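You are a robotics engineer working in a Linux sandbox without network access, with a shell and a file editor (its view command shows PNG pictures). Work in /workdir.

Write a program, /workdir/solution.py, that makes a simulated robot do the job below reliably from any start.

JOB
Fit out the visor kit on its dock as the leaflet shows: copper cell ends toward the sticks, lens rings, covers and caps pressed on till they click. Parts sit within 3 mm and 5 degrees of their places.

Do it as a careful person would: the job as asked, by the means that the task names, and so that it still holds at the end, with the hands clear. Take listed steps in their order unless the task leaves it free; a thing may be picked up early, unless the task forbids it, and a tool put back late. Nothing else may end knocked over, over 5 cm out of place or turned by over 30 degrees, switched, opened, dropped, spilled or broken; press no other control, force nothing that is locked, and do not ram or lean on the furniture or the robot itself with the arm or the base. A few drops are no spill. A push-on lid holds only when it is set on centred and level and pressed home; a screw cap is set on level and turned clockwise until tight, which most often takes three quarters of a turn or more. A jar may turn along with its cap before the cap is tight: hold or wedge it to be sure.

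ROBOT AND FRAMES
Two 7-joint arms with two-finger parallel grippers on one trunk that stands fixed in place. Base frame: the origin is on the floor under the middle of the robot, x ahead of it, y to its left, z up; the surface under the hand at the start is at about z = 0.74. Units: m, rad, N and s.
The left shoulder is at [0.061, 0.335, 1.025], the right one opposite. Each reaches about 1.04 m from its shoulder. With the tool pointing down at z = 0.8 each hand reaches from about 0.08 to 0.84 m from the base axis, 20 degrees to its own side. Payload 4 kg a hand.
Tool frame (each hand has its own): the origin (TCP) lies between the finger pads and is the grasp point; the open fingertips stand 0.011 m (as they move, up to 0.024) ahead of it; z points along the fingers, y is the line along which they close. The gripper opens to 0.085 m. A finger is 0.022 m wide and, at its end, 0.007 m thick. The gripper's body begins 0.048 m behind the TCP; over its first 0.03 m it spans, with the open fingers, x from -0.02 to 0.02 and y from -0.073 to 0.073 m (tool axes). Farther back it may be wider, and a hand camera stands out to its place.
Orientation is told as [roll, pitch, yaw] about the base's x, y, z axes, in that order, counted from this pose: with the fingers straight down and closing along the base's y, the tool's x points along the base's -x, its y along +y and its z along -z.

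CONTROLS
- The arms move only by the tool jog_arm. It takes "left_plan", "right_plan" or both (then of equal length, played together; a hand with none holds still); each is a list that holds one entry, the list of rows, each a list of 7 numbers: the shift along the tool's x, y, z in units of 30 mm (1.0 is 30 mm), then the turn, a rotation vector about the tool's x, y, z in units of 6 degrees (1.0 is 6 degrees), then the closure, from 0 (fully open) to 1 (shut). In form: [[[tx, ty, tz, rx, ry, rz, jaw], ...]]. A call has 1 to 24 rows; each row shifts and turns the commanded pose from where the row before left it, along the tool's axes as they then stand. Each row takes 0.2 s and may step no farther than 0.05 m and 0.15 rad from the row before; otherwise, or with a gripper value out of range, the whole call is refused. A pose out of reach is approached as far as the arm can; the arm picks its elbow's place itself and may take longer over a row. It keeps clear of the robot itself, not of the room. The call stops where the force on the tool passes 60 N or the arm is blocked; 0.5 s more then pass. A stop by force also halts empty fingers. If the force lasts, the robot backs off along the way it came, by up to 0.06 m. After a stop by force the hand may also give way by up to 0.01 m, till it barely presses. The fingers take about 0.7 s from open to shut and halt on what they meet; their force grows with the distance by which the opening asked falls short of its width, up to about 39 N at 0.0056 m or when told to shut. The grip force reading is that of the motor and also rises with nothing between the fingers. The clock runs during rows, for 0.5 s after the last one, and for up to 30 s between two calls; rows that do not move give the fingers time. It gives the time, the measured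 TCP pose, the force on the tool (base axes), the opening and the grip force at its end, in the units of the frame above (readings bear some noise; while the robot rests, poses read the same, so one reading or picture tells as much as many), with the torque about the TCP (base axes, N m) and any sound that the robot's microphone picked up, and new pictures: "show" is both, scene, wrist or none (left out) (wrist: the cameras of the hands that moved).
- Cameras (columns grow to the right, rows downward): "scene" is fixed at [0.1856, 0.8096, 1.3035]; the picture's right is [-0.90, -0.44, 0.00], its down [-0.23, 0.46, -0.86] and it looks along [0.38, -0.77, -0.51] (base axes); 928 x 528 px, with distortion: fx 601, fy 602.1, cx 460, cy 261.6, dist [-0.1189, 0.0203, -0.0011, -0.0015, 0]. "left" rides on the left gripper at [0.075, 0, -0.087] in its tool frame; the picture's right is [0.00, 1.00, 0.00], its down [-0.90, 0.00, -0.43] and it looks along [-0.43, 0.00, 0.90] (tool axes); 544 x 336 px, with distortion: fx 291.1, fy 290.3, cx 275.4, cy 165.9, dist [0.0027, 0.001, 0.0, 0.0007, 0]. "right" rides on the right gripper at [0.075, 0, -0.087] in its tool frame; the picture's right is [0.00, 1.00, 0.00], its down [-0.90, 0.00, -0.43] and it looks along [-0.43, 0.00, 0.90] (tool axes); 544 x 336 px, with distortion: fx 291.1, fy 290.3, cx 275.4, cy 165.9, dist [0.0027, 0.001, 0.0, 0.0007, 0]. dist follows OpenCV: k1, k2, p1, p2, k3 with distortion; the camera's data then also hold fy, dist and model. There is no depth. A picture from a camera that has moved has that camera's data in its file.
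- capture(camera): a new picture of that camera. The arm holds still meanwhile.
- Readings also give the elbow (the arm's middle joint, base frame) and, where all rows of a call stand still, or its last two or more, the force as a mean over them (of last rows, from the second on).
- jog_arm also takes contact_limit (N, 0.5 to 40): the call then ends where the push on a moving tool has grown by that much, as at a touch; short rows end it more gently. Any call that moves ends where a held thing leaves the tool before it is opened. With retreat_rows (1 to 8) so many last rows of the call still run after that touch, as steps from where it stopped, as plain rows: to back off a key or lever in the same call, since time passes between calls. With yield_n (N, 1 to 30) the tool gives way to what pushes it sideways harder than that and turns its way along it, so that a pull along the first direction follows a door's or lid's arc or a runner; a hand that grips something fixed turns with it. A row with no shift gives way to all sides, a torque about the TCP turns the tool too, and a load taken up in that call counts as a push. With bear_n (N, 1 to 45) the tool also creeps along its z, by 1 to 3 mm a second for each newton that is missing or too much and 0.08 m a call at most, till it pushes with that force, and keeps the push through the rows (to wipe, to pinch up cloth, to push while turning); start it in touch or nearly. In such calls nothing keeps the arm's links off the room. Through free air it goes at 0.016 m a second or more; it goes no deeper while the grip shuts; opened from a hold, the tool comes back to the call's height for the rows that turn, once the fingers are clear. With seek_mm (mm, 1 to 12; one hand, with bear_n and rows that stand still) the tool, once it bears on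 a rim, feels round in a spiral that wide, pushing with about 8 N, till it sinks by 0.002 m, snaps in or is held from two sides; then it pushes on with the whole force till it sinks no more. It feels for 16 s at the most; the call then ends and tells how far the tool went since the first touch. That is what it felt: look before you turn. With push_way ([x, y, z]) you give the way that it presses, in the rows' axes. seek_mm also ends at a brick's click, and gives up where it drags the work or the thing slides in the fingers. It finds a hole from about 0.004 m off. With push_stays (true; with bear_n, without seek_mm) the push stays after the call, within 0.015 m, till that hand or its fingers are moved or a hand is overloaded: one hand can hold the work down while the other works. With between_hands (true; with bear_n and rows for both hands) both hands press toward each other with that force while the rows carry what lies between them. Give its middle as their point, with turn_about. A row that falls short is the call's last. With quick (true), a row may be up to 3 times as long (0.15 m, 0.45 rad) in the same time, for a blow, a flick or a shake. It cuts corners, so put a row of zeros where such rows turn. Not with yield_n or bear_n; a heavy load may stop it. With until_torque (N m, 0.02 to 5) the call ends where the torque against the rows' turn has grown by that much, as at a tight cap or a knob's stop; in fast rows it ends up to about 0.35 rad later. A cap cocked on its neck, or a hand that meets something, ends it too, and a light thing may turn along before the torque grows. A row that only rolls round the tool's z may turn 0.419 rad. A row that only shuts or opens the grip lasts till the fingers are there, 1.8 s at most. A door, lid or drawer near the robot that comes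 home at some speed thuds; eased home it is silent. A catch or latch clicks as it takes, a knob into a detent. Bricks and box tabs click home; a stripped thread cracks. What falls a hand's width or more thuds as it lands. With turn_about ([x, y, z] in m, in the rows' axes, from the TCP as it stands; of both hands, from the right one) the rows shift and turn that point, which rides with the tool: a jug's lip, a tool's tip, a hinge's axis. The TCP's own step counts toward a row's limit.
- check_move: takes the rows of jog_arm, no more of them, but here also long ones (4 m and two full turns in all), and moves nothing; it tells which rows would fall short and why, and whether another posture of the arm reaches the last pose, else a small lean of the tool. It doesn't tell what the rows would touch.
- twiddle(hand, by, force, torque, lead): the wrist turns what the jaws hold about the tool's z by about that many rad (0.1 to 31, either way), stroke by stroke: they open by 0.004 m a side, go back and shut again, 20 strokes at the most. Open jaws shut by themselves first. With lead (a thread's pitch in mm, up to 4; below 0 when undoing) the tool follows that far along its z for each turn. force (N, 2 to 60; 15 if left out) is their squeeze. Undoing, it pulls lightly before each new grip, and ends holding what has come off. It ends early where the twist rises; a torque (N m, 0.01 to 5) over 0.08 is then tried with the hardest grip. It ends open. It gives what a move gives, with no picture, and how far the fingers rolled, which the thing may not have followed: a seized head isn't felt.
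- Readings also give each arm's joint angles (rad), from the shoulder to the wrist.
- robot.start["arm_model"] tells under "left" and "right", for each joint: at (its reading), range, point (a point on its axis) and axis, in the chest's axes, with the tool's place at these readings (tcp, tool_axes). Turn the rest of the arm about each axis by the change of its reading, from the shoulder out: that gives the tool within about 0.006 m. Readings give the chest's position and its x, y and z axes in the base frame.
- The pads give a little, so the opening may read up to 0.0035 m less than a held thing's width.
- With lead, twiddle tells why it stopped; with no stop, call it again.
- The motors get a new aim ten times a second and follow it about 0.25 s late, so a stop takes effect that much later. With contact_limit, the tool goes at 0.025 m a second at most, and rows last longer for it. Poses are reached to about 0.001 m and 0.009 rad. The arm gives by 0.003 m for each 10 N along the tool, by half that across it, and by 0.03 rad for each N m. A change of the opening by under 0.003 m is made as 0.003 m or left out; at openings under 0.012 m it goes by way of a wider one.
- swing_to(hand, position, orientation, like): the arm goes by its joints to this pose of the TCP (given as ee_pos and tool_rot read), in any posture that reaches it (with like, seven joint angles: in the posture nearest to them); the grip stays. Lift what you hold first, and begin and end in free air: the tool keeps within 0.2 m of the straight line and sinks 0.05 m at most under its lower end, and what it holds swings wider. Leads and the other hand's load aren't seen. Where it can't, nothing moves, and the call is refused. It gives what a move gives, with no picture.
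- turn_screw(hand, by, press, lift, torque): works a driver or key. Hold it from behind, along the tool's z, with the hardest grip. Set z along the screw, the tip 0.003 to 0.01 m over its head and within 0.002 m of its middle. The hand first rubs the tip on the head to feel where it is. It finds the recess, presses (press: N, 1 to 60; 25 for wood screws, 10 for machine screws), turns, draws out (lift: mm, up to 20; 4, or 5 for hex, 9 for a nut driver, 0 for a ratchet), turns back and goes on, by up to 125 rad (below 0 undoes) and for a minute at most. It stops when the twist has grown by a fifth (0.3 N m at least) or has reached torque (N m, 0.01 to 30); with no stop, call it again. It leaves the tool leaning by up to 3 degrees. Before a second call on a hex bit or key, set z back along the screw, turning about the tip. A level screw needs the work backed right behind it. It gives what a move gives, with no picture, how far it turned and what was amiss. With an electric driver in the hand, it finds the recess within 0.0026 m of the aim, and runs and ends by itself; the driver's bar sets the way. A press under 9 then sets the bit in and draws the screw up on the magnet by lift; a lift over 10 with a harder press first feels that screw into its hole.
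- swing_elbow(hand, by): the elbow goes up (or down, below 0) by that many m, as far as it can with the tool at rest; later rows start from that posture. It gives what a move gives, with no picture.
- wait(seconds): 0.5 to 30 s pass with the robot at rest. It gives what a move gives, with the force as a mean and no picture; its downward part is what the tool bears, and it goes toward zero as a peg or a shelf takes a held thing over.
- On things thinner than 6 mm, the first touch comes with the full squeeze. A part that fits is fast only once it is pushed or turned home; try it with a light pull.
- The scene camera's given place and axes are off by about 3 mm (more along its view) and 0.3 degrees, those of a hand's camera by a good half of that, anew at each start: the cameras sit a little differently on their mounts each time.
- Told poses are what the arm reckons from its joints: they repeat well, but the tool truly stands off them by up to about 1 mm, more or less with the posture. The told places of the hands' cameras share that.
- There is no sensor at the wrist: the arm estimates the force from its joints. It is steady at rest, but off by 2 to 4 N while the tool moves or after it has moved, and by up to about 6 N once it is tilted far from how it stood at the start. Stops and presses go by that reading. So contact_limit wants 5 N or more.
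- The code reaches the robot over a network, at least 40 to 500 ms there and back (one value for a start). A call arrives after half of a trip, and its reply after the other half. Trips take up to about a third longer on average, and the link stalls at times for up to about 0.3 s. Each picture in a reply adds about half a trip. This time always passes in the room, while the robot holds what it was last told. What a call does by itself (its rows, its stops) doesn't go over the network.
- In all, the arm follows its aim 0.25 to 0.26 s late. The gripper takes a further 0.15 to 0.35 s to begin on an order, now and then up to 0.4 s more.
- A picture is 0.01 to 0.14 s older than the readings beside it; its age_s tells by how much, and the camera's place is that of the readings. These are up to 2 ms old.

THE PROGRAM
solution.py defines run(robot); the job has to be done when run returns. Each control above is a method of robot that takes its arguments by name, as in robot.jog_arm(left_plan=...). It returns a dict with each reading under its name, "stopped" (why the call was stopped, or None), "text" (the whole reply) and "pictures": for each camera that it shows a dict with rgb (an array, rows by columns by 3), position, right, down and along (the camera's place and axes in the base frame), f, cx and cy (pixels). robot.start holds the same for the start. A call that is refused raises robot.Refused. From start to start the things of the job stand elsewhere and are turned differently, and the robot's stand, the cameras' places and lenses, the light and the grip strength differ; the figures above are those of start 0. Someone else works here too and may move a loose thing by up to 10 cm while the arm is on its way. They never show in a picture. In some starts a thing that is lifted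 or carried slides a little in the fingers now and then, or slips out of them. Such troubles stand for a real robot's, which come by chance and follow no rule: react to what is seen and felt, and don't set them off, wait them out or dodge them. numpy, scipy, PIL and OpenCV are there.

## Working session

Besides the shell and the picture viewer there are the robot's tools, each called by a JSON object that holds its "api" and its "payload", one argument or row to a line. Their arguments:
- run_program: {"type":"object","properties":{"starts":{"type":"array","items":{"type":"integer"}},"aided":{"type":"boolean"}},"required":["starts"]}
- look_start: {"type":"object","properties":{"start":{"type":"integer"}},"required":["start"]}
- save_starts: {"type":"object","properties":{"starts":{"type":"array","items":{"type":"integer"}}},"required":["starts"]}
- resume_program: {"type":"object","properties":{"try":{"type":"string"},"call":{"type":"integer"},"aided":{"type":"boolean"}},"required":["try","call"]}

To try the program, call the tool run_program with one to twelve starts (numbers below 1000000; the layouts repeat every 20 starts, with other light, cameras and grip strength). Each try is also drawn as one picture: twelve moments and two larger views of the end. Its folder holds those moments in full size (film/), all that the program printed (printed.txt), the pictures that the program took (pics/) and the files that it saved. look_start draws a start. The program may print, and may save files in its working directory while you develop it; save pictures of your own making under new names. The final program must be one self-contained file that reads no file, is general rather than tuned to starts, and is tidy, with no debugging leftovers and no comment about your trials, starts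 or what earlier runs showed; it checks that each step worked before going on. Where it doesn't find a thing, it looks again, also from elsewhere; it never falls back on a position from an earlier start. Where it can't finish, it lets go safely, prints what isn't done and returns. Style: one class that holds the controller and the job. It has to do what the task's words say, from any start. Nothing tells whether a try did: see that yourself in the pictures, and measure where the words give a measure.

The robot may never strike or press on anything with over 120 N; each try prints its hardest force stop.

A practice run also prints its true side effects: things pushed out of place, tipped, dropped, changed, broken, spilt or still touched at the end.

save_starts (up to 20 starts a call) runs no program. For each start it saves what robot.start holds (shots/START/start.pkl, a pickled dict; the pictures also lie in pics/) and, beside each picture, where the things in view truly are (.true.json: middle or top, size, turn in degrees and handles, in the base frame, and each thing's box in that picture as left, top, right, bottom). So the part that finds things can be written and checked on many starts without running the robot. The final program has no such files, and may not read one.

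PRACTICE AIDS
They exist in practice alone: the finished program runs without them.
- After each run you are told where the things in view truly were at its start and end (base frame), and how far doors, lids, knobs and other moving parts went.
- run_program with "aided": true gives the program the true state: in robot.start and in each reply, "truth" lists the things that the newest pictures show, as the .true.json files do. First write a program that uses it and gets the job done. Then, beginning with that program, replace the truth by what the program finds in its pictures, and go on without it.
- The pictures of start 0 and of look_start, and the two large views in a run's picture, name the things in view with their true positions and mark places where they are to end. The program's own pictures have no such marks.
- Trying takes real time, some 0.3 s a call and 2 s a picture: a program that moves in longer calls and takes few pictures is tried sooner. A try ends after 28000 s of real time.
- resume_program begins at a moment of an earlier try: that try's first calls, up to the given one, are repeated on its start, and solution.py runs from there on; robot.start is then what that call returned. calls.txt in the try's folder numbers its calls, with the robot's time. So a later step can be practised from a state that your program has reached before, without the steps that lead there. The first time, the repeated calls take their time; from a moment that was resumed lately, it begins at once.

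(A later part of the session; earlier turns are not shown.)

```bash
cd /workdir && sed -n 1,450p src/f_job.py
```

```text
class VisorKit:
    """The controller and the job."""

    def __init__(self, robot):
        self.robot = robot
        self.state = robot.start
        self.mount = {hand: CAMERA_IN_TOOL for hand in HANDS}
        self.bias = {hand: np.zeros(3) for hand in HANDS}
        self.tool = {hand: self.reading(hand) for hand in HANDS}
        self.jaws = {hand: WIDE_OPEN for hand in HANDS}
        self.hold = None
        self.clicked = False
        self.mirages = []
        self.board = new_thing("board")
        self.room = [new_thing("slab", frame(UP * TABLE_TOP)),
                     new_thing("slab", frame(SHOULDERS["right"] - (0, 0.14, 0), turn([-np.pi / 2, 0, 0])))]
        self.dock = new_thing("dock")
        self.parts = [new_thing(name) for name, host, places, *_ in STEPS
                      for _ in range(len(places) * (2 if host == "wand" else 1))]
        self.seats = [Record(name=name, host=host, poses=seated_poses(name.split()[-1], place), depth=depth * MM,
                             clicks=clicks, done=False)
                      for name, kind, places, depth, clicks in STEPS
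                      for host in [self.dock, *self.parts] if host.kind == kind for place in places]

    # Moving

    def reading(self, hand):
        axes = Rotation.from_euler("xyz", self.state[f"{hand}_tool_rot"]).as_matrix() @ POINTING_DOWN
        return frame(np.array(self.state[f"{hand}_ee_pos"]) - self.bias[hand], axes)

    def call(self, hand, control, /, **arguments):
        """Runs a control and notes what it reports; returns why it stopped early, or an empty text."""
        self.state = control(**arguments)
        self.tool[hand] = self.reading(hand)
        self.clicked |= any(word in str(self.state.get("heard")) for word in ("snap", "click"))
        if self.hold and self.state[f"{self.hold.hand}_opening"] < self.hold.width - 0.007:
            part = self.give_up_hold()
            raise RuntimeError(f"the {part.name} slipped out of the fingers")
        return self.state["stopped"] or ("out of reach" if "out of reach" in self.state["text"] else "")

    def follow(self, hand, poses, **options):
        """Moves the tool through the poses; returns why it stopped early, or an empty text."""
        closure = 1 - self.jaws[hand] / WIDE_OPEN
        while poses:
            batch, poses = poses[:24], poses[24:]
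            steps = [inverse(a) @ b for a, b in zip([self.tool[hand], *batch], batch)]
            rows = [np.r_[step[:3, 3] / 0.03, turn_vector(step) / np.radians(6), closure] for step in steps]
            stopped = self.call(hand, self.robot.jog_arm, **{f"{hand}_plan": [np.round(rows, 5).tolist()]}, **options)
            if "left the tool" in stopped:
                self.set_jaws(hand, self.jaws[hand])
                reached = np.argmin([np.abs(pose - self.tool[hand]).sum() for pose in batch])
                poses = between(self.tool[hand], batch[reached]) + batch[reached + 1:] + poses
            elif stopped:
                return stopped
        return ""

    def line(self, hand, goal, stride=0.04, **options):
        return self.follow(hand, between(self.tool[hand], goal, stride=stride), **options)

    def set_jaws(self, hand, opening):
        self.jaws[hand] = min(opening, WIDE_OPEN)
        self.follow(hand, [self.tool[hand]])

    def things(self, but=None):
        """Everything on the table whose place is known."""
        return [thing for thing in (self.board, self.dock, *self.parts) if thing.pose is not None and thing is not but]

    def headroom(self, hand, poses, opening=None):
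        """The least room that the hand and its load have at the poses."""
        points, margins = hand_points(round(self.hold.width if self.hold else opening or self.jaws[hand], 3))
        if self.hold:
            load = carry(self.hold.pose, self.hold.part.model.edges[::5, :3])
            points, margins = np.vstack([points, load]), np.r_[margins, np.zeros(len(load))]
        idle = new_thing("hand", self.tool[OTHER_HAND[hand]] @ frame(axes=turn([np.pi, 0, 0])))
        swept = np.vstack([carry(pose, points) for pose in poses])
        return (distance_to([idle, *self.room, *self.things()], swept) - np.tile(margins, len(poses))).min()

    def open_wide(self, hand):
        """Opens the empty hand fully, higher up if there is no room for that where it is."""
        if self.jaws[hand] < WIDE_OPEN:
            poses = [shifted(self.tool[hand], UP * lift) for lift in np.arange(0, 0.1, 0.015)]
            pose = next((pose for pose in poses if self.headroom(hand, [pose], WIDE_OPEN) > 0.012), poses[-1])
            if pose is not poses[0]:
                self.line(hand, pose)
            self.set_jaws(hand, WIDE_OPEN)

    def elbow_room(self, hand):
        """Lifts the elbow if it has wandered sideways; returns how far it then is from the walls."""
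        sideways = unit(np.cross(UP, wrist_of(self.tool[hand]) - SHOULDERS[hand]))
        for _ in range(2):
            if abs((self.state[f"{hand}_elbow"] - SHOULDERS[hand]) @ sideways) > 0.06:
                self.call(hand, self.robot.swing_elbow, hand=hand, by=0.3)
        return distance_to(self.room, np.array([self.state[f"{hand}_elbow"]]), 0.3)[0] - ELBOW_RADIUS

    def cross(self, hand, poses):
        """Follows a long way, in stretches too short for the elbow to wander into a wall."""
        while poses:
            count = max(int(self.elbow_room(hand) / 0.016), 1)
            stopped = self.follow(hand, poses[:count])
            if stopped:
                raise RuntimeError(f"the {hand} hand was stopped on its way: {stopped}")
            poses = poses[count:]

    def crossing(self, hand, stops):
        """The poses of a way through the stops, or None if the arm can't follow it."""
        angles = [arm_angles(hand, stop, 0.08) for stop in stops]
        if any(each is None for each in angles):
            return None
        poses = [stops[0]]
        for start, end, a, b in zip(stops, stops[1:], angles, angles[1:]):
            poses += between(start, end, HANDS[hand] * (b[6] - a[6]), 0.03)
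        return poses if all(arm_angles(hand, pose, 0.08) is not None for pose in poses) else None

    def travel(self, hand, goal):
        """Goes up, across and down to the goal, no higher than the things on the way require."""
        start = self.tool[hand]
        for room, pull, height in product((0.014, 0.006, 0.0), (0, 0.15, 0.3), np.arange(0, 0.2, 0.02)):
            level = min(start[2, 3], goal[2, 3]) + height
            ends = [shifted(pose, UP * max(level - pose[2, 3], 0)) for pose in (start, goal)]
            inner = [shifted(pose, (SHOULDERS[hand] - pose[:3, 3]) * (1, 1, 0) * pull) for pose in ends] if pull else []
            across = self.crossing(hand, [ends[0], *inner, ends[1]])
            if across and self.headroom(hand, across) > room:
                rise = between(start, ends[0]) + ends[:1] if level > start[2, 3] + MM else []
                sink = ends[1:] + between(ends[1], goal) if level > goal[2, 3] + MM else []
                self.cross(hand, rise + across[1:] + sink)
                return
        raise RuntimeError(f"the {hand} hand has no free way")

    def rest_pose(self, hand):
        return frame((0.38, 0.36 * HANDS[hand], 0.98), turn(UP * np.pi) @ POINTING_DOWN)

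    def swing(self, hand, goal):
        """Goes by the joints to the posture with the elbow up."""
        orientation = Rotation.from_matrix(goal[:3, :3] @ POINTING_DOWN).as_euler("xyz")
        self.call(hand, self.robot.swing_to, hand=hand, position=goal[:3, 3].tolist(), orientation=orientation.tolist(),
                  like=arm_angles(hand, goal).tolist())

    def park(self, hand):
        rest = self.rest_pose(hand)
        if np.linalg.norm(self.tool[hand][:3, 3] - rest[:3, 3]) > 0.01:
            self.travel(hand, rest)

    # Looking

    def look(self, hand):
        picture = self.robot.capture(camera=hand)["pictures"][hand]
        view = make_view(picture, self.state[f"{hand}_opening"], self.mount[hand])
        self.bias[hand] += (self.reading(hand)[:3, 3] - view.tool[:3, 3]) / 2
        self.tool[hand] = view.tool
        return view

    def calibrate(self, hand, views):
        """Finds how the camera sits on the hand from where the open fingers show."""
        model = Record(**vars(MODELS["jaws"]))
        model.edges = model.edges[model.edges[:, 1] < 0.022]
        view = Record(**vars(views[0]))
        view.image, view.pose, view.fingers = np.mean([each.image for each in views], axis=0), CAMERA_IN_TOOL, None
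        jaws = frame(axes=turn([-np.pi / 2, 0, 0]))
        spread = (0.002,) * 3 + (0.003,) * 3
        pose, share = best_fit(fit_pose(model, shifted(jaws, shift), [view], spread, (8, 6, 4, 3, 2, 1.5), prior=jaws)
                               for shift in product((-3 * MM, 0, 3 * MM), repeat=3))
        self.note("calibrated", hand, (pose[:3, 3] / MM), share)  #DEV
        if share > 0.5:
            self.mount[hand] = jaws @ inverse(pose) @ CAMERA_IN_TOOL
            for each in views:
                each.pose = each.tool @ self.mount[hand]

    def sweep(self, hand, lean, xs, *ys):
        """Pictures of this hand's half of the table."""
        self.park(OTHER_HAND[hand])
        self.open_wide(hand)
        axes = turn([0, -lean, 0]) @ turn(UP * np.pi) @ POINTING_DOWN
        (near, far), (inner, outer) = xs, ys[hand == "right"]
        places = ((near, inner), (far, inner), (far, outer), (near, outer))
        poses = [frame(np.r_[place, 1.1] - axes @ CAMERA_IN_TOOL[:3, 3], axes) for place in places]
        views = self.view_from(hand, [pose for pose in poses if self.is_free(hand, pose)])
        if self.mount[hand] is CAMERA_IN_TOOL:
            self.calibrate(hand, views)
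        return views

    def furnish(self):
        """Places the leaflet behind the board and the wall on its right, for the arms to keep off."""
        self.room[1:] = [new_thing("leaflet", self.board.pose @ frame((0, 0.162, 0), turn([-0.47, 0, 0]))),
                         new_thing("slab", self.board.pose @ frame((0.605, 0, 0), turn([0, -np.pi / 2, 0])))]

    def move_to_pose(self, thing, pose):
        """Notes a thing's new pose, or None if it isn't on the table; what is seated on it goes along."""
        thing.pose = pose
        for part in self.parts:
            if part.seat and part.seat.host is thing:
                self.move_to_pose(part, None if pose is None else pose @ part.local)

    def surroundings(self, thing):
        """The known things other than this one and what is seated on it."""
        def rides(part):
            return part.seat is not None and (part.seat.host is thing or rides(part.seat.host))
        return [other for other in self.things(thing) if not rides(other)]

    def supports(self, thing):
        """What a thing may lie on: the board and, once it has been handled, anything unlike itself."""
        return [other for other in self.surroundings(thing) if other is self.board or thing.handled and other.name != thing.name]

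    def resting_poses(self, thing, pose):
        """The ways in which a thing could rest at that place, the nearest first."""
        ceiling = max(middle_of(thing, pose)[2], TABLE_TOP + 0.01)
        supports, poses = self.supports(thing), []
        for nudge in np.array([(1, 1), (1, -1), (-1, 1), (-1, -1)]) * max(thing.model.half.max() / 12, 2 * MM):
            rest = settle(thing, pose, lambda points: floor_height(supports, points, ceiling), nudge)
            if all(np.linalg.norm((rest - other)[2, :3]) > 0.02 for other in poses):
                poses.append(rest)
        return sorted(poses, key=lambda rest: np.linalg.norm((rest - pose)[2, :3]))

    def refine(self, thing, guess, views, reach):
        """Fits a thing as resting on its supports, or freely if that explains the pictures far better."""
        others, reaches = self.surroundings(thing), np.geomspace(reach, 1.5, 6)

        def fit_resting(pose):
            for stage in np.split(reaches, 3):
                pose, share = fit_pose(thing.model, self.resting_poses(thing, pose)[0], views, LEVEL, stage, others)
            return pose, share

        free, free_share = fit_pose(thing.model, guess, views, LOOSE, reaches, others)
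        starts = self.resting_poses(thing, guess) + self.resting_poses(thing, free)[:1]
        fits = [fit_resting(start) for start in starts]
        floors = floor_height([self.board], carry(free, thing.model.edges[:, :3]))
        if 0.7 < np.mean(floors == floors.min()) < 1:
            fits.append(fit_pose(thing.model, levelled(thing, free, floors.min()), views, LEVEL, reaches, others))
        pose, share = best_fit(fits)
        raised = middle_of(thing, free)[2] - middle_of(thing, starts[-1])[2]
        self.note("   refine", thing.name, free_share, [round(f[1], 2) for f in fits], np.degrees(np.linalg.norm(pose[2, :3] - free[2, :3])), (middle_of(thing, free) - middle_of(thing, pose)) / MM)  #DEV
        if raised > -1.5 * MM and free_share > share + 0.15:
            pose, share = free, free_share - 0.1
        return unrolled(thing, pose), share

    def is_vacant(self, points, radius):
        """Whether a part of that radius could lie at the points: on the table, in front of the leaflet."""
        local = carry(inverse(self.board.pose), points)
        along, ahead = np.abs(local[..., 0]), local[..., 1]
        return (along < 0.57) & (ahead > -0.36) & ((ahead + radius < 0.163) | (along > 0.28))

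    def judge(self, thing, guess, views):
        """Fits a thing from a guess; returns the pose, and how well that explains the pictures."""
        middle, others = middle_of(thing, guess), self.things(thing)
        near = [view for view in views if in_sight(view, carry(guess, thing.model.edges[::9, :3]), []).mean() > 0.2]
        if not near:
            return guess, 0
        pixel = min(np.linalg.norm(view.pose[:3, 3] - middle) / view.focal[0] for view in near)
        reach = np.clip((3 * MM + thing.model.half.max() / 25) / pixel, 4, 10)
        pose, share = self.refine(thing, guess, near, reach)
        score = share * colour_match(thing, pose, near, others) ** 0.7
        middle = middle_of(thing, pose)
        score *= distance_to([other for other in others if other.name == thing.name], middle[None])[0] > 6 * MM
        score *= 0.75 ** sum(name == thing.name and np.linalg.norm(at - middle) < 0.015 for name, at in self.mirages)
        self.note("  cand", thing.name, share, score, middle_of(thing, pose) / MM, pose[2, :3])  #DEV
        return pose, score

    def search(self, thing, views):
        """The best pose of a thing in the pictures, and its score."""
        others = [other for other in self.surroundings(thing) if other is not self.board]
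        covers = [other for other in others if other.kind == "visor" and not thing.handled]

        def allowed(points):
            room = distance_to(others, points.reshape(-1, 3) + UP * 0.007, 0.007).reshape(points.shape[:2])
            return self.is_vacant(points, thing.model.half[:2].min()) & (room > 0.006)

        best = None, 0
        for attitudes in (USUAL.get(thing.kind, [FLAT]), FALLEN.get(thing.kind, []) * thing.handled):
            peaks = [peak for attitude in attitudes
                     for peak in likely_poses(thing.name, attitude, views, self.supports(thing), covers, allowed, 6)]
            peaks.sort(key=lambda peak: -peak[0])
            for coarse, guess in peaks[:8]:
                if coarse < max(0.15, 0.7 * peaks[0][0] * (best[1] > 0.5)):
                    break
                self.note(" peak", coarse)  #DEV
                for angle in (0, np.pi) if thing.kind in ("dock", "visor", "pad") else (0,):
                    best = best_fit([best, self.judge(thing, spun(thing, guess, UP * angle), views)])
        if thing.kind == "cap" and best[1] > 0.15:
            best = self.try_attitudes(thing, *best, views)
        return self.polish(thing, *best, views)

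    def try_attitudes(self, thing, pose, score, views):
        """Tries a stubby part at its place standing either way up and lying in every direction."""
        ways = [FLAT, OVER, *((-90, 0, yaw) for yaw in range(0, 360, 30))]
        guesses = [frame(middle_of(thing, pose), Rotation.from_euler("xyz", way, degrees=True).as_matrix()) for way in ways]
        return best_fit([(pose, score)] + [self.judge(thing, guess @ frame(-thing.model.middle), views) for guess in guesses])

    def polish(self, thing, pose, score, views):
        """Tries a middling match again from a little to each side."""
        if not 0.15 < score < SURE:
            return pose, score
        steps = resting_frame(thing, pose)[:3, :2].T * max(thing.model.half.max() / 15, 3 * MM)
        best = best_fit([(pose, score)] + [self.judge(thing, shifted(pose, step), views) for step in (*steps, *-steps)])
        return self.polish(thing, *best, views) if best[1] > score + 0.05 else best

    def find_board(self, views):
        """Fits the board to the edges of its colour, which shadows don't share."""
        hues = [Record(**{**vars(view), "image": 100 + 200 * view.shades[..., :2]}) for view in views]
        spread, others = (0.005, 0.005, 0.0002, 1e-4, 1e-4, 0.02), self.things(self.board)
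        self.board.pose, share = best_fit(fit_pose(self.board.model, guess, hues, spread, things=others)
                                          for guess in likely_boards(views))
        self.note("FOUND", "board", share, self.board.pose[:3, 3] / MM)  #DEV

    def find_all(self, views):
        """Checks the loose things' places and searches for those that aren't there; returns those not found."""
        loose = [part for part in self.parts if not part.seat]
        loose = [self.dock, *sorted(loose, key=lambda part: (part.kind == "cover", -part.model.half.max()))]
        known = [(None, 0) if thing.pose is None else self.judge(thing, thing.pose, views) for thing in loose]
        for thing, (_, score) in zip(loose[1:], known[1:]):
            if score < 0.5:
                self.move_to_pose(thing, None)
        for thing, (pose, score) in zip(loose, known):
            if score < 0.5:
                pose, score = best_fit([(pose, score + 0.05), self.search(thing, views)])
            self.note("FOUND", thing.name, score, pose is not None and middle_of(thing, pose) / MM, pose is not None and pose[2, :3])  #DEV
            if score > FOUND:
                self.move_to_pose(thing, pose)
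        return [thing for thing in loose if thing.pose is None]

    def find_strays(self, views):
        """Takes a part that merely lies in its seat for loose again if it shows clearly somewhere else."""
        for part in self.parts:
            if part.seat and part.pose is not None and not needs_pressing(part.seat):
                here = self.score_in_place(part, views)
                pose, score = self.search(part, views) if here < FOUND else (None, 0)
                self.note("FOUND in seat", part.name, here, score)  #DEV
                if score > max(here + 0.15, 0.35) and not lies_in(part, pose, part.seat):
                    part.seat.done, part.seat = False, None
                    self.move_to_pose(part, pose)

    def score_in_place(self, thing, views):
        """How well the pictures bear out that a thing is where it was."""
        others = self.things(thing)
        pose, share = fit_pose(thing.model, thing.pose, views, SEATED, (4, 3, 2, 1.5), others)
        return share * colour_match(thing, pose, views, others) ** 0.5

    def survey(self, least):
        """Looks over the table in at least so many rounds, and in further ones until everything is found."""
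        views = []
        for count, sweep in enumerate(SWEEPS, 1):
            views += [view for hand in HANDS for view in self.sweep(hand, *sweep)]
            if count < min(least, len(SWEEPS)):
                continue
            is_first = self.board.pose is None
            self.find_board(views)
            if is_first:
                self.furnish()
            missing = self.find_all(views)
            if not missing:
                break
            for thing in missing:
                thing.handled = thing is not self.dock
        self.find_strays(views)

    def relocate(self, part, views):
        """Finds the part in pictures from close by; returns whether it is there."""
        pose, score = self.judge(part, part.pose, views)
        if score < SURE or part.kind == "cap" or part.handled:
            pose, score = best_fit([(pose, score + 0.05), self.search(part, views)])
        self.note("relocated", part.name, score, (middle_of(part, pose) - middle_of(part)) / MM, pose[2, :3])  #DEV
        if score > FOUND:
            self.move_to_pose(part, right_way_round(part, pose, views))
        return score > FOUND

    def is_free(self, hand, tool):
        return arm_angles(hand, tool) is not None and self.headroom(hand, [tool]) > 0.016

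    def lookout(self, hand, tool, height):
        """Two poses to look from: one off to the side, then one straight over the tool pose."""
        over = max((shifted(tool, UP * lift) for lift in np.arange(height, 0.2, 0.015)),
                   key=lambda pose: (arm_angles(hand, pose, 0.04) is not None, round(min(self.headroom(hand, [pose]), 0.016), 3)))
        inward = unit((SHOULDERS[hand] - over[:3, 3]) * (1, 1, 0))
        sides = sorted((tool[:3, 1], -tool[:3, 1]), key=lambda side: -side @ inward)
        for lift, side in product((0.03, 0.06, 0.09), (*sides, inward)):
            aside = shifted(over, UP * lift + side * (1, 1, 0) * 0.055)
            if self.is_free(hand, aside):
                return [aside, over]
        return [over]

    def view_from(self, hand, poses):
        views = []
        for pose in poses:
            self.travel(hand, pose)
            views.append(self.look(hand))
        return views

    def refit_host(self, host, views):
        """Measures the place of the thing that is to take a part; if it has shifted, so has the dock."""
        def fit(shift):
            guess = shifted(host.pose, (*shift, 0))
            return fit_pose(host.model, guess, views, SEATED, things=self.things(host))

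        pose, share = fit((0, 0))
        if share < SURE:
            pose, share = best_fit(map(fit, product(np.arange(-10, 11, 5) * MM, repeat=2)))
        shift = middle_of(host, pose) - middle_of(host)
        self.note("host", host.name, shift / MM, np.degrees(turn_vector(pose @ inverse(host.pose))), share)  #DEV
        if share < FOUND:
            raise RuntimeError(f"the {host.name} is not where it was")
        if np.linalg.norm(shift) > 3 * MM:
            self.move_to_pose(self.dock, shifted(self.dock.pose, shift * (1, 1, 0)))
        self.move_to_pose(host, pose)
        if host.seat:
            host.local = inverse(host.seat.host.pose) @ pose

    def check_hold(self, views):
        """Measures how the part sits between the fingers, and whether it has slid or drooped."""
        hold, part = self.hold, self.hold.part
        near = [Record(**{**vars(view), "pose": self.mount[hold.hand], "tool": np.eye(4), "load": []}) for view in views]

        def fit(x, z, droop, pitch, spread):
            guess = frame((x * MM, 0, z * MM), turn([droop, pitch, 0])) @ hold.pose
            return fit_pose(part.model, guess, near, spread, (8, 6, 4, 3, 2, 1.5, 1.5))

        fits = [fit(0, 0, 0, 0, GRIPPED)]
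        pitches = np.arange(-2, 3) * min(6 * MM / part.model.half.max(), 0.35)
        droops = (-0.18, -0.09, 0.09, 0.18) if part.kind == "pad" else ()
        slides = [*product([0], range(-12, 10, 4), [0], pitches), *product([0], (0, 5), droops, pitches[1:4])]
        fits += [fit(*slide, SLID) for slide in (slides if fits[0][1] < 0.7 else [(0, 0, 0, 0)])]
        fits += [fit(x, 0, 0, 0, GRIPPED) for x in (-6, 6) if fits[0][1] < 0.7]
        colours = np.array([colour_match(part, views[-1].tool @ pose, views[-1:], []) + 0.01 for pose, _ in fits])
        scores = [share for _, share in fits] * (colours / colours.max()) ** 0.7
        scores[0] += 0.1
        pose = fits[scores.argmax()][0]
        self.note("hold", (middle_of(part, pose) - middle_of(part, hold.pose)) / MM, np.degrees(turn_vector(pose @ inverse(hold.pose))), scores[0] - 0.1, "SLID" if scores.argmax() else "or", 0, 0, scores[1:].max())  #DEV
        if scores.max() < FOUND:
            raise RuntimeError(f"the {part.name} does not sit as it was gripped")
        hold.pose = pose
        for view in views:
            view.load = [Record(model=part.model, pose=view.tool @ hold.pose)]

    # Planning

    def effort(self, hand, tool, opening, obstacles):
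        """How awkward it is to have the fingers there; infinite if they can't be."""
        lean = tilt_of(-tool[:3, 2])
        angles = [arm_angles(hand, shifted(tool, UP * lift)) for lift in (0, 0.12)]
        if lean > 1.05 or angles[0] is None or angles[1] is None:
            return np.inf
        points, margins = hand_points(round(min(opening, WIDE_OPEN), 3))
        points = carry(tool, points)
        room = (distance_to(obstacles, points, 0.012) - margins).min()
        if room < 0.7 * MM:
            return np.inf
        side_room = (distance_to(obstacles, points + UP * 4 * MM, 0.012) - margins).min()
        strain = max(abs(angles[0][6]) - 2.3, 0) + 2 * max(0.5 - angles[1][3], 0) + 4 * max(-HANDS[hand] * tool[1, 3] - 0.15, 0)
        strain += 30 * (0.11 - distance_to(self.room, wrist_of(tool)[None], 0.11)[0])
        return 1.5 * lean + 0.2 * lean * np.sign(-tool[2, 0]) + strain + max(5 * MM - side_room, 0) / (2.5 * MM) + max(1.5 * MM - room, 0) / MM
```

```bash
cd /workdir && sed -n 451,900p src/f_job.py
```

```text
    def detour(self, hand, tool):
        """The cost of taking the hand from where it is to a pose."""
        change = inverse(self.tool[hand]) @ tool
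        return 0.15 * np.linalg.norm(turn_vector(change)) + np.linalg.norm(change[:3, 3])

    def plan(self, part, goals):
        """The best hand and grip to bring the part to one of goals(grip), which yields (dislike, pose, seat)."""
        best, known = None, {}

        def effort(hand, tool, opening, obstacles):
            key = hand, opening, (tool.round(4) + 0.0).tobytes()
            if key not in known:
                known[key] = self.effort(hand, tool, opening, obstacles)
            return known[key]

        chance = np.random.default_rng(part.troubles)
        grips = [(dislike + 0.4 * part.troubles * chance.random(), grip, width) for dislike, grip, width in grips_on(part)]
        grips.sort(key=lambda grip: grip[0] + 3 * tilt_of(-(part.pose @ grip[1])[:3, 2]))
        for hand in HANDS:
            parked = new_thing("hand", self.rest_pose(OTHER_HAND[hand]) @ frame((0, 0, 0.2), turn([np.pi, 0, 0])))
            around = [parked, *self.room, *self.surroundings(part)]
            for dislike, grip, width in grips:
                tool = part.pose @ grip
                cost = dislike + self.detour(hand, tool)
                if best and cost + 1.3 * tilt_of(-tool[:3, 2]) >= best.cost:
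                    continue
                pick, gap = min((effort(hand, tool, width + gap, [part, *around]) + extra, gap)
                                for gap, extra in ((0.014, 0), (0.008, 0.3), (0.005, 0.9)))
                pick = max(pick, effort(hand, tool, width - 0.002, around)) if pick < np.inf else pick
                if pick == np.inf:
                    continue
                for extra, goal, seat in goals(grip):
                    total = cost + pick + extra
                    end = goal @ grip
                    if best and total + 1.3 * tilt_of(-end[:3, 2]) >= best.cost:
                        continue
                    if part.kind == "cell" and seat:
                        end = shifted(end, UP * 0.01)
                    total += effort(hand, end, width + 0.006, around)
                    if total < (best.cost if best else np.inf):
                        best = Record(cost=total, hand=hand, grip=grip, width=width, gap=gap, goal=goal, seat=seat)
        return best

    def seat_goals(self, seats):
        goals = [(0, seat.host.pose @ pose, seat) for seat in seats for pose in seat.poses]
        return lambda grip: goals

    def free_spots(self, part):
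        """Level places near the robot with room for the part and the fingers, best first."""
        radius = np.linalg.norm(part.model.half[:2] if is_upright(part) else part.model.half)
        ring = outline(1, 1, 1, 0.3)[0]
        spots = []
        for x, y in product(np.arange(0.33 + radius, 0.8, 0.02), np.arange(-0.36, 0.37, 0.03)):
            floors = floor_height([self.board], (x, y) + ring * (radius + 0.012))
            floor = floors.max()
            around = np.vstack([np.insert((x, y) + ring * r, 2, floor + 0.007, axis=1)
                                for r in np.linspace(0, radius + 0.03, 6)])
            if np.ptp(floors) < MM and distance_to(self.surroundings(part), around).min() > 0.006:
                spots.append(np.array([x, y, floor]))
        spots.sort(key=lambda spot: np.hypot(spot[0] - 0.42, spot[1]) + 0.3 * np.linalg.norm(spot - middle_of(part)))
        chosen = []
        for spot in spots:
            if all(np.linalg.norm(spot - other) > 0.06 for other in chosen):
                chosen.append(spot)
        return chosen[:8]

    def spot_goals(self, part, spots, turns):
        """Poses of the part set down at the spots, level or tipped toward upright by one of the turns, in degrees.

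        A part that is left lying has its top end toward the robot or the side, where a hand gets at it."""
        rest = (inverse(resting_frame(part, part.pose)) @ part.pose)[:3, :3]
        up = own_up(part.kind)

        def goals(grip):
            closing = rest @ grip[:3, 1]
            tips = [closing * angle * way for angle in turns for way in (1, -1)][:None if any(turns) else 1]
            if any(turns) and abs(closing @ rest @ up) > 0.5:
                tips = [np.cross(rest @ up, UP) * TOPPLING]
            for tip in tips:
                angle, axes = np.linalg.norm(tip), turn(np.radians(tip)) @ rest
                if angle and (axes @ up)[2] < (rest @ up)[2] + 0.45:
                    continue
                height = -((part.model.edges[:, :3] - part.model.middle) @ axes[2]).min()
                for (rank, spot), yaw in product(enumerate(spots), np.arange(12) * np.pi / 6):
                    goal = frame(spot + UP * height, turn(UP * yaw) @ axes) @ frame(-part.model.middle)
                    toward = goal[0, :3] @ up
                    if angle or abs((axes @ up)[2]) > 0.5 or -0.8 < toward < -0.2:
                        yield 0.1 * rank + round(90 - angle) % 90 / 25 + max(toward, 0), goal, None
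        return goals

    def progress(self, part, seats):
        """The best plan that seats the part or, if it isn't upright, tips it toward that."""
        if is_upright(part):
            return self.plan(part, self.seat_goals(seats))
        return self.plan(part, self.spot_goals(part, self.free_spots(part), TIPPING.get(part.kind, (90, 82))))

    def next_move(self, part, seats):
        """A plan that makes progress if there is a good one, else one to a free spot from where there is.

        Without seats, a plan that only takes the part out of the way."""
        if not seats:
            spots = [spot for spot in self.free_spots(part) if np.linalg.norm(spot - middle_of(part)) > 0.08]
            return self.plan(part, self.spot_goals(part, spots, (0,)))
        best = self.progress(part, seats)
        for spot in self.free_spots(part) if best is None or best.cost > 3.8 else ():
            plan = self.plan(part, self.spot_goals(part, [spot], (0,)))
            if plan:
                there, part.pose = part.pose, plan.goal
                onward = self.progress(part, seats)
                part.pose = there
                if onward:
                    return best if best and best.cost < plan.cost + onward.cost + 1 else plan
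        return best

    def lying_about(self, but):
        return [part for part in self.parts if part is not but and part.pose is not None and not part.seat]

    def occupant(self, part, seat):
        """Another loose part that takes up room in the seat, if any."""
        room = carry(seat.host.pose @ seat.poses[0], part.model.edges[:, :3])
        inside = np.vstack([room, (room + room.mean(axis=0)) / 2])
        return next((other for other in self.lying_about(part) if distance_to([other], inside).min() < 0), None)

    def hindrance(self, part, seats):
        """The loose part without which there would be a move for this one, if any."""
        places = [middle_of(part), *(carry(seat.host.pose, seat.poses[0][:3, 3]) for seat in seats)]
        for other in self.lying_about(part):
            if distance_to([other], np.array(places), 0.12).min() < 0.12:
                there, other.pose = other.pose, None
                plan = self.next_move(part, seats)
                other.pose = there
                if plan and self.next_move(other, []):
                    return other
        return None

    def pressing_pose(self, part, opening):
        """The hand and tool pose that set the fingertips squarely on the middle of a seated part."""
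        seat = part.seat
        top = middle_of(part, seat.poses[0]) + UP * abs(own_up(part.kind) @ part.model.half)
        options = []
        for hand, angle, pitch in product(HANDS, range(90, 450, 30 if part.kind in ("ring", "cap") else 180), (0, 8, -8, 16, -16)):
            lean = np.radians(pitch)
            axes = turn(UP * np.radians(angle)) @ POINTING_DOWN @ turn([0, lean, 0])
            pinch = top + UP * (6 * abs(np.sin(lean)) + 6 * np.cos(lean) + 5) * MM
            tool = seat.host.pose @ frame(pinch - axes[:, 2] * (fingertip(opening) - 0.011), axes)
            cost = 3 * abs(lean) + self.detour(hand, tool)
            options.append((cost + self.effort(hand, shifted(tool, UP * 4 * MM), opening, self.room + self.things(part)), hand, tool))
        cost, hand, tool = min(options, key=lambda option: option[0])
        if cost == np.inf:
            raise RuntimeError(f"no finger gets at the {part.name}")
        return hand, tool

    # Handling

    def rise(self, hand, up=UP, by=0.045):
        self.line(hand, shifted(self.tool[hand], up * by), stride=0.015)

    def approach(self, part, seats, plan):
        """Looks at the part from over its grip, and plans anew, until plan and sight agree."""
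        misses, doubts = 0, 0
        for _ in range(7):
            if plan is None:
                break
            hand, aimed = plan.hand, part.pose @ plan.grip
            self.note("plan", part.name, hand, plan.cost, plan.gap, bool(plan.seat), np.degrees(tilt_of(-aimed[:3, 2])), np.degrees(tilt_of(-(plan.goal @ plan.grip)[:3, 2])))  #DEV
            self.park(OTHER_HAND[hand])
            self.open_wide(hand)
            views = self.view_from(hand, self.lookout(hand, aimed, 0.05 + part.model.half.max() / 2))
            if not self.relocate(part, views):
                misses += 1
                if misses < 2:
                    continue
                self.mirages.append((part.name, middle_of(part)))
                raise RuntimeError(f"the {part.name} is not where it was")
            plan = self.next_move(part, seats)
            if plan and plan.hand == hand and is_near(aimed, part.pose @ plan.grip):
                if self.hover(part, plan) or doubts:
                    return plan
                doubts += 1
        raise RuntimeError(f"no grip on the {part.name}")

    def hover(self, part, plan):
        """Takes the fingers to just over the grip; returns whether the part still lies there."""
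        tool = part.pose @ plan.grip
        self.set_jaws(plan.hand, plan.width + plan.gap)
        self.line(plan.hand, shifted(tool, way_out(tool) * 0.04))
        score = self.score_in_place(part, [self.look(plan.hand)])
        self.note("hover", part.name, score)  #DEV
        return score > FOUND

    def pick_up(self, part, plan):
        hand, tool = plan.hand, part.pose @ plan.grip
        up = way_out(tool)
        self.line(hand, tool, stride=0.005, contact_limit=8)
        if self.height_over(hand, tool, up) > 2.5 * MM:
            self.report(hand, tool, "met")  #DEV
            raise RuntimeError(f"the fingers met something at the {part.name}")
        self.set_jaws(hand, plan.width - 0.011 if plan.width > 0.025 else 0)
        opening = self.state[f"{hand}_opening"]
        self.note("gripped", opening, self.state[f"{hand}_grasp_force"], self.state[f"{hand}_contact_force"], (self.tool[hand][:3, 3] - tool[:3, 3]) / MM)  #DEV
        part.handled |= opening > self.jaws[hand] + 2 * MM
        if not -0.004 < opening - plan.width < 0.002:
            self.set_jaws(hand, max(opening, plan.width) + plan.gap)
            raise RuntimeError(f"the fingers missed the {part.name}")
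        self.hold = Record(hand=hand, part=part, pose=inverse(plan.grip), width=plan.width, origin=part.pose)
        self.move_to_pose(part, None)
        self.clicked = part.pressed = False
        self.line(hand, shifted(self.tool[hand], up * 0.025), stride=0.01)

    def height_over(self, hand, tool, up):
        return (self.tool[hand][:3, 3] - tool[:3, 3]) @ up

    def give_up_hold(self):
        """Notes that the held part is no longer held, and where it left the hand."""
        hold, self.hold = self.hold, None
        self.move_to_pose(hold.part, unrolled(hold.part, self.tool[hold.hand] @ hold.pose))
        return hold.part

    def let_go(self, up):
        hand, width = self.hold.hand, self.hold.width
        self.give_up_hold()
        self.set_jaws(hand, width + 0.006)
        self.rise(hand, up)

    def set_down(self, goal):
        """Lowers the held part to a pose until it touches, and leaves it there."""
        hand, part = self.hold.hand, self.hold.part
        tool = goal @ inverse(self.hold.pose)
        self.travel(hand, self.lookout(hand, tool, 0.02)[-1])
        self.line(hand, shifted(tool, -UP * 3 * MM), stride=0.003, contact_limit=6)
        self.report(hand, tool, "down")  #DEV
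        self.let_go(way_out(tool))
        self.move_to_pose(part, self.resting_poses(part, part.pose)[0])

    def bear(self, hand, up, force, **options):
        """Pushes against the direction up with a force in N."""
        way = (-up @ self.tool[hand][:3, :3]).round(4).tolist()
        self.follow(hand, [self.tool[hand]] * 9, bear_n=force, push_way=way, **options)

    def ease_off(self, hand, up):
        self.bear(hand, up, 6)
        self.rise(hand, up, 3 * MM)

    def line_up(self, seat, local):
        """Holds the part just over its seat, by sight; returns the tool's pose with the part in the seat."""
        hand = self.hold.hand
        views = self.view_from(hand, self.lookout(hand, seat.host.pose @ local @ inverse(self.hold.pose), seat.depth + 0.03))
        for gap in (0.008, 0.004):
            self.check_hold(views)
            self.refit_host(seat.host, views)
            tool = seat.host.pose @ local @ inverse(self.hold.pose)
            if arm_angles(hand, tool, 0.08) is None or tilt_of(-tool[:3, 2]) > 1.1:
                raise RuntimeError(f"the {seat.name} sits too far askew in the fingers")
            self.line(hand, shifted(tool, seat.host.pose[:3, 2] * (seat.depth + gap)), stride=0.005, contact_limit=8)
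            if gap > 0.004:
                views.append(self.look(hand))
        return tool

    def finger_stop(self, seat, tool):
        """How far over the tool pose the fingers come down on the host."""
        points, up = carry(tool, hand_points(round(self.hold.width, 3))[0]), seat.host.pose[:3, 2]
        lifts = np.arange(0, 0.02, MM)
        return next((lift for lift in lifts if distance_to([seat.host], points + up * lift).min() > 0), lifts[-1])

    def push_in(self, seat, tool):
        """Lowers the held part into its seat and pushes; returns whether it went in as far as the fingers let it."""
        hand, up = self.hold.hand, seat.host.pose[:3, 2]
        stop = self.finger_stop(seat, tool)
        enough = seat.depth - MM if seat.name == "cell" else max(stop + 2.5 * MM, 3.5 * MM)

        def is_in():
            return self.clicked or self.height_over(hand, tool, up) < enough

        self.line(hand, shifted(tool, -up * 0.002), stride=0.002, contact_limit=8)
        self.report(hand, tool, f"touch(stop{stop / MM:.0f})")  #DEV
        self.bear(hand, up, 12 if seat.clicks else 8)
        self.report(hand, tool, "press1")  #DEV
        if not is_in() and seat.name != "cell":
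            self.bear(hand, up, 10, seek_mm=4)
            self.report(hand, tool, "seek")  #DEV
        went_in = is_in()
        for force in (22, 32) if seat.clicks and went_in and stop < 2 * MM else ():
            if not self.clicked:
                self.bear(hand, up, force)
                self.report(hand, tool, f"press{force}")  #DEV
        self.ease_off(hand, up)
        self.report(hand, tool, "eased")  #DEV
        return went_in or self.clicked

    def insert(self, plan):
        """Brings the held part into its seat, trying afresh if it catches, and lets go of it."""
        seat, part, up = plan.seat, self.hold.part, plan.seat.host.pose[:3, 2]
        local = inverse(seat.host.pose) @ plan.goal
        if not self.push_in(seat, self.line_up(seat, local)):
            self.rise(plan.hand, up, 0.02)
            tool = self.line_up(seat, local)
            if not self.push_in(seat, tool) and self.height_over(plan.hand, tool, up) > seat.depth - MM:
                raise RuntimeError(f"the {part.name} does not go into its place")
        self.let_go(up)
        self.move_to_pose(part, seat.host.pose @ local)

    def press(self, part):
        """Presses a part that lies in its seat home with the fingertips; returns whether it went home."""
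        seat, up = part.seat, part.seat.host.pose[:3, 2]
        opening = {"ring": 0.034, "cover": 0.01}.get(part.kind, 0.0)
        hand, tool = self.pressing_pose(part, opening)
        self.park(OTHER_HAND[hand])
        self.travel(hand, self.lookout(hand, tool, 0.03)[-1])
        self.set_jaws(hand, opening)
        self.line(hand, shifted(tool, up * 0.02))
        self.line(hand, shifted(tool, -up * 0.002), stride=0.003, contact_limit=8)
        self.report(hand, tool, "ftouch")  #DEV
        for force in (15, 25, 35, 45) if self.height_over(hand, tool, up) < seat.depth + 2 * MM else ():
            if not self.clicked:
                self.bear(hand, up, force if seat.clicks else min(force, 40))
                self.report(hand, tool, f"fpress{force}")  #DEV
        self.ease_off(hand, up)
        self.report(hand, tool, "feased")  #DEV
        is_down = self.height_over(hand, tool, up) < 3 * MM
        self.rise(hand, up)
        part.pressed = True
        return self.clicked if seat.clicks else is_down

    def inspect(self, part):
        """Looks at a seated part from two sides; returns its pose, and whether that is in its place."""
        seat = part.seat
        hand = min(HANDS, key=lambda name: np.linalg.norm(self.tool[name][:3, 3] - middle_of(part)))
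        self.open_wide(hand)
        views = self.view_from(hand, self.lookout(hand, self.tool[hand], 0.015)[::-1])
        self.refit_host(seat.host, views)
        if part.kind == "cell":
            self.note("seated cell", colour_match(part, part.pose, views, self.things(part)))  #DEV
            return part.pose, colour_match(part, part.pose, views, self.things(part)) > FOUND
        pose, share = fit_pose(part.model, part.pose, views, (0.003,) * 3 + (0.1,) * 3, things=self.things(part))
        shift, angle = seat_error(part, pose, seat)
        self.note("seated", part.name, shift / MM, np.degrees(angle), share, self.clicked)  #DEV
        leeway = 2 if seat.clicks else 1
        return pose, share > FOUND and np.linalg.norm(shift) < 3 * MM * leeway and angle < np.radians(5) * leeway

    def secure(self, part, seat):
        """Presses a part that lies in its seat home if it needs that; its click or a look tells that it sits."""
        part.seat, part.local = seat, inverse(seat.host.pose) @ part.pose
        try:
            is_home = self.clicked or not needs_pressing(seat) or self.press(part)
            pose, in_place = (None, True) if seat.clicks and is_home else self.inspect(part)
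            seat.done = is_home and in_place
        finally:
            part.seat = seat if seat.done else None
        self.clicked = False
        if not seat.done:
            self.move_to_pose(part, pose)
            raise RuntimeError(f"the {part.name} does not sit right")

    def recover(self, troubles):
        """Puts back what is held, draws the hands clear and looks everything over, the more the more troubles."""
        for hand in HANDS:
            if self.tool[hand][2, 3] < TABLE_TOP + 0.13:
                self.rise(hand)
        if self.hold:
            self.set_down(self.hold.origin)
        self.survey(1 + troubles // 3)

    # The job

    def next_step(self):
        """The open seats of the leaflet's first unfinished step, and the part to go on with."""
        seats = [seat for seat in self.seats if not seat.done]
        parts = [part for part in self.parts if seats and part.name == seats[0].name and not part.seat]
        part = min(parts, key=lambda part: part.troubles // 3, default=None)
        return part, [seat for seat in seats if seat.name == part.name]

    def advance(self, part, seats):
        """Takes a part one move nearer to sitting in one of the seats, or clears its way."""
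        if part.pose is None or self.dock.pose is None:
            raise RuntimeError(f"the {part.name if part.pose is None else 'dock'} is nowhere to be seen")
        for seat, other in product(seats, self.lying_about(None)):
            is_stuck = seat.clicks and other.pressed and not self.clicked
            if other.name == part.name and lies_in(other, other.pose, seat) and not is_stuck:
                self.secure(other, seat)
                return
        free = [seat for seat in seats if not self.occupant(part, seat)]
        plan = self.next_move(part, free) if free else None
        if plan is None:
            other = self.hindrance(part, free) if free else self.occupant(part, seats[0])
            if other is None:
                raise RuntimeError(f"no grip on the {part.name}")
            part, free, plan = other, [], self.next_move(other, [])
        plan = self.approach(part, free, plan)
        self.pick_up(part, plan)
        if plan.seat:
            self.insert(plan)
            self.secure(part, plan.seat)
        else:
            self.set_down(plan.goal)

    def work(self):
        """Goes through the leaflet, looking everything over at the start, after any trouble and at the end."""
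        attempts, must_look = Counter(), True
        while must_look or self.next_step()[0]:
            part, seats = self.next_step()
            attempts[part and part.name] += 1
            if max(attempts.values()) > ATTEMPTS:
                return
            try:
                if must_look:
                    self.recover(part.troubles if part else 0)
                    part, seats = self.next_step()
                if part:
                    self.advance(part, seats)
                must_look = part is not None and not self.next_step()[0]
            except (RuntimeError, ValueError, self.robot.Refused) as trouble:
                print(f"Trying again: {trouble}.")
                self.note("TROUBLE", trouble)  #DEV
                must_look = True
                if part:
                    part.troubles += 1

    def withdraw(self):
        """Lets go of anything held where it finds support, and takes both hands clear."""
        if self.hold:
            hand = self.hold.hand
            self.line(hand, shifted(self.tool[hand], -UP * 0.3), stride=0.005, contact_limit=6)
            self.let_go(UP)
        for hand in HANDS:
            self.park(hand)

    def run(self):
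        try:
            for hand in reversed(HANDS):
                self.swing(hand, self.rest_pose(hand))
            self.work()
            self.withdraw()
        except (RuntimeError, ValueError, self.robot.Refused) as trouble:
            print(f"Stopped: {trouble}.")
        undone = [seat.name for seat in self.seats if not seat.done]
        print(f"Not done: {', '.join(undone)}." if undone else "The kit is fitted out.")


def run(robot):
    VisorKit(robot).run()
```

```bash
cd /workdir && cat both.sh build.py src/z_debug.py tr.py && cat sim.py | head -120
```

```text
export OMP_NUM_THREADS=1 OPENBLAS_NUM_THREADS=1
python3 "$@" 0 > /tmp/o0.txt 2>&1 & python3 "$@" 1 > /tmp/o1.txt 2>&1; wait; cat /tmp/o0.txt /tmp/o1.txt
import sys,glob,re
mode=sys.argv[1]
s=''.join(open(f).read() for f in sorted(glob.glob('/workdir/src/[a-f]_*.py')))
if mode=='final':
    s=''.join(l for l in s.splitlines(True) if '#DEV' not in l)
else:
    if mode=='aided': s+=open('/workdir/src/z_aided.py').read()
    s+=open('/workdir/src/z_debug.py').read()
    for f in sys.argv[2:]: s+=open(f).read()
open('/workdir/solution.py','w').write(s);compile(s,'solution.py','exec');print(len(s.splitlines()),'lines')
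import pickle,time,traceback,builtins
np.set_printoptions(precision=2,suppress=True,linewidth=250)
_out=open('notes.txt','w');_log=[]
def _note(self,*a):
    print('%.0f'%self.state['t'],*[round(float(x),4 if abs(x)<0.1 else 2) if isinstance(x,(float,np.floating)) else x for x in a],file=_out,flush=True)
def _report(self,hand,tool,tag):
    st=self.state
    self.note('   ',tag,(self.tool[hand][:3,3]-tool[:3,3])/MM,st[hand+'_contact_force'],st[hand+'_opening'],(st['stopped'] or '')[:60],{k:v for k,v in st.items() if not k.startswith(('left_','right_','chest')) and 'joints' not in k and k not in('text','t','stopped','pictures','truth')})
VisorKit.note=_note;VisorKit.report=_report
class _Spy:
    def __init__(s,r): s.r=r;s.start=r.start;s.Refused=r.Refused;s.n=0;s.low=0;s.last=r.start;s.txt=open('texts.txt','w')
    def __getattr__(s,k):
        def f(**a):
            o=getattr(s.r,k)(**a);s.n+=1;s.last=o
            if s.n>2 and 'right_elbow' in o: s.low=min(s.low,o['right_elbow'][1])
            print('#',s.n,k,{q:(len(v[0]) if q.endswith('plan') else v) for q,v in a.items()},[(h[0],o[h+'_ee_pos'],o[h+'_contact_force'],o[h+'_opening'],o[h+'_elbow'][1]) for h in HANDS if h+'_plan' in a],'\n'+'\n'.join(l for l in o['text'].split('\n') if not l.startswith(('left','right','chest','truth'))) [:700],file=s.txt,flush=True)
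            return o
        return f
_look=VisorKit.look
def _look2(self,hand):
    v=_look(self,hand);o=self.robot.last;v.truth=o.get('truth');v.n=self.robot.n
    j=self.state[hand+'_joint angles']
    _log.append(dict(joints=j,n=v.n,t=self.state['t'],hand=hand,pic=o['pictures'][hand],truth=v.truth,opening=self.state[hand+'_opening'],mount=self.mount[hand],hold=self.hold and (self.hold.part.name,self.hold.pose.copy()),things=[(t.name,t.pose.copy()) for t in self.things()]))
    return v
VisorKit.look=_look2
def run(robot):
    t0=time.time();k=VisorKit(_Spy(robot))
    try: k.run()
    except Exception: print(traceback.format_exc()[-150:]);print(traceback.format_exc(),file=_out,flush=True)
    pickle.dump(_log,open('log.pkl','wb'));print('real',round(time.time()-t0),'cpu',round(time.process_time()),'wall',k.room[-1].pose[1,3].round(3),'elbow',k.robot.low)
"""tr.py RUNPREFIX [n]: the lines before each TROUBLE, with the truth of the last look and the next one"""
import sys,glob,pickle,numpy as np,re
W={'visor':'trial visor','pad':'face pad','wand':'control wand','cell':'battery cell','cover':'cell cover','cap':'stick cap','red ring':'red lens ring','blue ring':'blue lens ring','pack':'power pack'}
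N=int(sys.argv[2]) if len(sys.argv)>2 else 3
for d in sorted(g for p in sys.argv[1].split(',') for g in glob.glob(f'runs/{p}*')):
    L=[l.rstrip() for l in open(d+'/notes.txt') if not re.match(r'\d+ +(refine|cand|peak|FOUND|ELBOW)',l)];G=None
    for i,l in enumerate(L):
        if 'TROUBLE' not in l: continue
        print('--',d[5:],l[:110])
        for x in L[max(0,i-N):i]: print('    ',re.sub(r' +',' ',x)[:125])
        G=G or pickle.load(open(d+'/log.pkl','rb'));t=int(l.split()[0]);k=[w for w in W if w in l]
        if k and G[0]['truth']:
            e=[e for e in G if e['t']<=t+.6][-1];p=e['pic']['position']
            T=sorted([u for u in e['truth'] if u['name']==W[k[0]]],key=lambda u:np.linalg.norm(np.subtract(u['centre'],p)))[:1]
            if T:
                a=[u for e in G if t+.6<e['t']<t+45 for u in e['truth'] if u['name']==W[k[0]]];a=sorted(a,key=lambda u:np.linalg.norm(np.subtract(u['centre'],T[0]['centre'])))[:1]
                print('     truth',*[(u['centre'],u['yaw'],u['tilt']) for u in T+a])
"""kinematic dry run of the job on cached surveys:  sim.py HALF|names [SEED=n moves parts at random]"""
from det import *
import det
C={**pickle.load(open('cache0.pkl','rb')),**pickle.load(open('cache1.pkl','rb'))}
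SEED=int(os.environ.get('SEED',0))
class Sim(VisorKit):
    def note(s,*a):
        if a[0]=='TROUBLE': s.out.append('!'+str(a[1]))
        if det.VERB: print(*[round(float(x),2) if isinstance(x,(float,np.floating)) else x for x in a])
    def report(s,*a): pass
    def follow(s,hand,poses,**o):
        for p in poses:
            if arm_angles(hand,p,0.15) is None: s.out.append('?reach');break
        s.tool[hand]=poses[-1] if 'contact_limit' not in o or len(poses)<2 or np.linalg.norm(poses[-1]-poses[-2])>.0035 else poses[-2]
        if o.get('bear_n')==6: s.tool[hand]=shifted(s.tool[hand],-UP*.003)
        if o.get('bear_n',0)>30 and s.cur!='cell': s.clicked=True
        s.state[hand+'_opening']=max(s.jaws[hand],s.width);return ''
    def look(s,hand): return None
    def relocate(s,part,views): return True
    def check_hold(s,v): pass
    def refit_host(s,h,v): pass
    def survey(s,n): pass
    def elbow_room(s,h): return 1
    def score_in_place(s,t,v): return 1
    def inspect(s,part):
        hand=min(HANDS,key=lambda n:np.linalg.norm(s.tool[n][:3,3]-middle_of(part)));s.open_wide(hand)
        s.view_from(hand,s.lookout(hand,s.tool[hand],0.015)[::-1]);return part.pose,True
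    def pick_up(s,part,p):
        s.width=p.width;s.cur=part.kind
        if p.cost>3 or not p.seat: s.out.append('%s%s %s %.1f %d/%d'%(part.name,'' if p.seat else '*',p.hand[0],p.cost,np.degrees(tilt_of(-(part.pose@p.grip)[:3,2])),np.degrees(tilt_of(-(p.goal@p.grip)[:3,2]))))
        super().pick_up(part,p)
def kit(nm):
    k=Sim(NS(start=dict(ST),Refused=KeyError));k.out=[];k.width=0;things,T=C[nm];free=[k.board,k.dock,*k.parts]
    for h in HANDS: k.tool[h]=k.rest_pose(h)
    for n,p in things: [t for t in free if t.name==n and t.pose is None][0].pose=p
    k.furnish()
    for th in k.parts:
        t=min([t for t in T if NAME[t['name']]==th.name],key=lambda t:np.linalg.norm(t['centre']-middle_of(th)))
        if th.kind=='cap':
            R=turn([np.pi*(t['tilt']>150),0,0])
            if abs(t['tilt']-90)<30:
                e=carry(inverse(k.board.pose),np.array(t['centre']))[:2];R=k.board.pose[:3,:3]@(turn([0,np.pi/2,0]) if abs(e[0])>.37 else turn([np.pi/2*(1-2*(SEED%2)),0,0]))
            th.pose=k.resting_poses(th,frame(t['centre'],R)@frame(-th.model.middle))[0]
    rng=np.random.default_rng(SEED*100+int(nm.split('start')[1]))
    for th in k.parts if SEED>1 else ():
        for _ in range(30 if th.model.half.max()<.07 else 0):
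            p=shifted(spun(th,th.pose,UP*rng.uniform(-.6,.6)),np.r_[rng.uniform(-.07,.07,2),0]);p=k.resting_poses(th,p)[0]
            if middle_of(th,p)[0]<.84 and middle_of(th,p)[2]<middle_of(th)[2]+.012 and distance_to(k.things(th)[1:]+k.room[1:],carry(p,th.model.edges[:,:3])).min()>.01 and k.is_vacant(middle_of(th,p),.02): th.pose=p;break
    return k
if __name__=='__main__':
  import io,contextlib
  for i,nm in enumerate(sorted(C)):
    if (sys.argv[1] in('0','1') and i%2==int(sys.argv[1])) or nm in sys.argv[1:]:
        k=kit(nm);t0=time.time();VisorKit.work.__globals__['ATTEMPTS']=9
        with contextlib.redirect_stdout(sys.stdout if det.VERB else io.StringIO()): k.work()
        try: k.withdraw()
        except RuntimeError as e: k.out.append(str(e))
        o=[x for j,x in enumerate(k.out) if j==0 or x!=k.out[j-1]]
        print(nm[1:3]+nm[9:].rjust(3),round(time.time()-t0),'; '.join(o)[:330],[s.name for s in k.seats if not s.done] or '',flush=True)
```

```bash
cd /workdir && time bash both.sh sim.py 2>&1 | tail -30
```

```text
07 16 38 cap* r 3.3 34/28; cap* r 4.0 49/12 
08  0 9  
08 10 17 cap* r 5.0 28/34 
08 15 9  
08 19 7  
08  3 10  
08  6 8  
12 12 10 cover* l 1.8 4/19 
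12 14 11 cell r 4.3 10/11 
12 17 9 cell* l 2.0 22/40 
12  7 9  
07  5 57 cap* r 4.3 0/0; cap* r 3.4 56/6; pack* r 1.0 8/0; pack* r 2.7 33/56 
08  1 7  
08 12 10 cover* l 1.8 4/19 
08 18 23 cell* r 0.1 0/0; cap* r 5.1 19/41 
08  2 9  
08  4 8  
08  8 35 pack* r 0.8 9/9; pack* r 2.7 33/55 
12 13 7  
12 15 9  
12  2 8  
12  9 9  
real	3m2.065s
user	5m17.649s
sys	0m0.732s
```

```bash
cd /workdir && python3 build.py debug && cp -r src src_v21 && (SEED=2 nohup python3 sim.py 0 > /tmp/s0.txt 2>&1 &) ; echo started
```

```text
1704 lines
started
```

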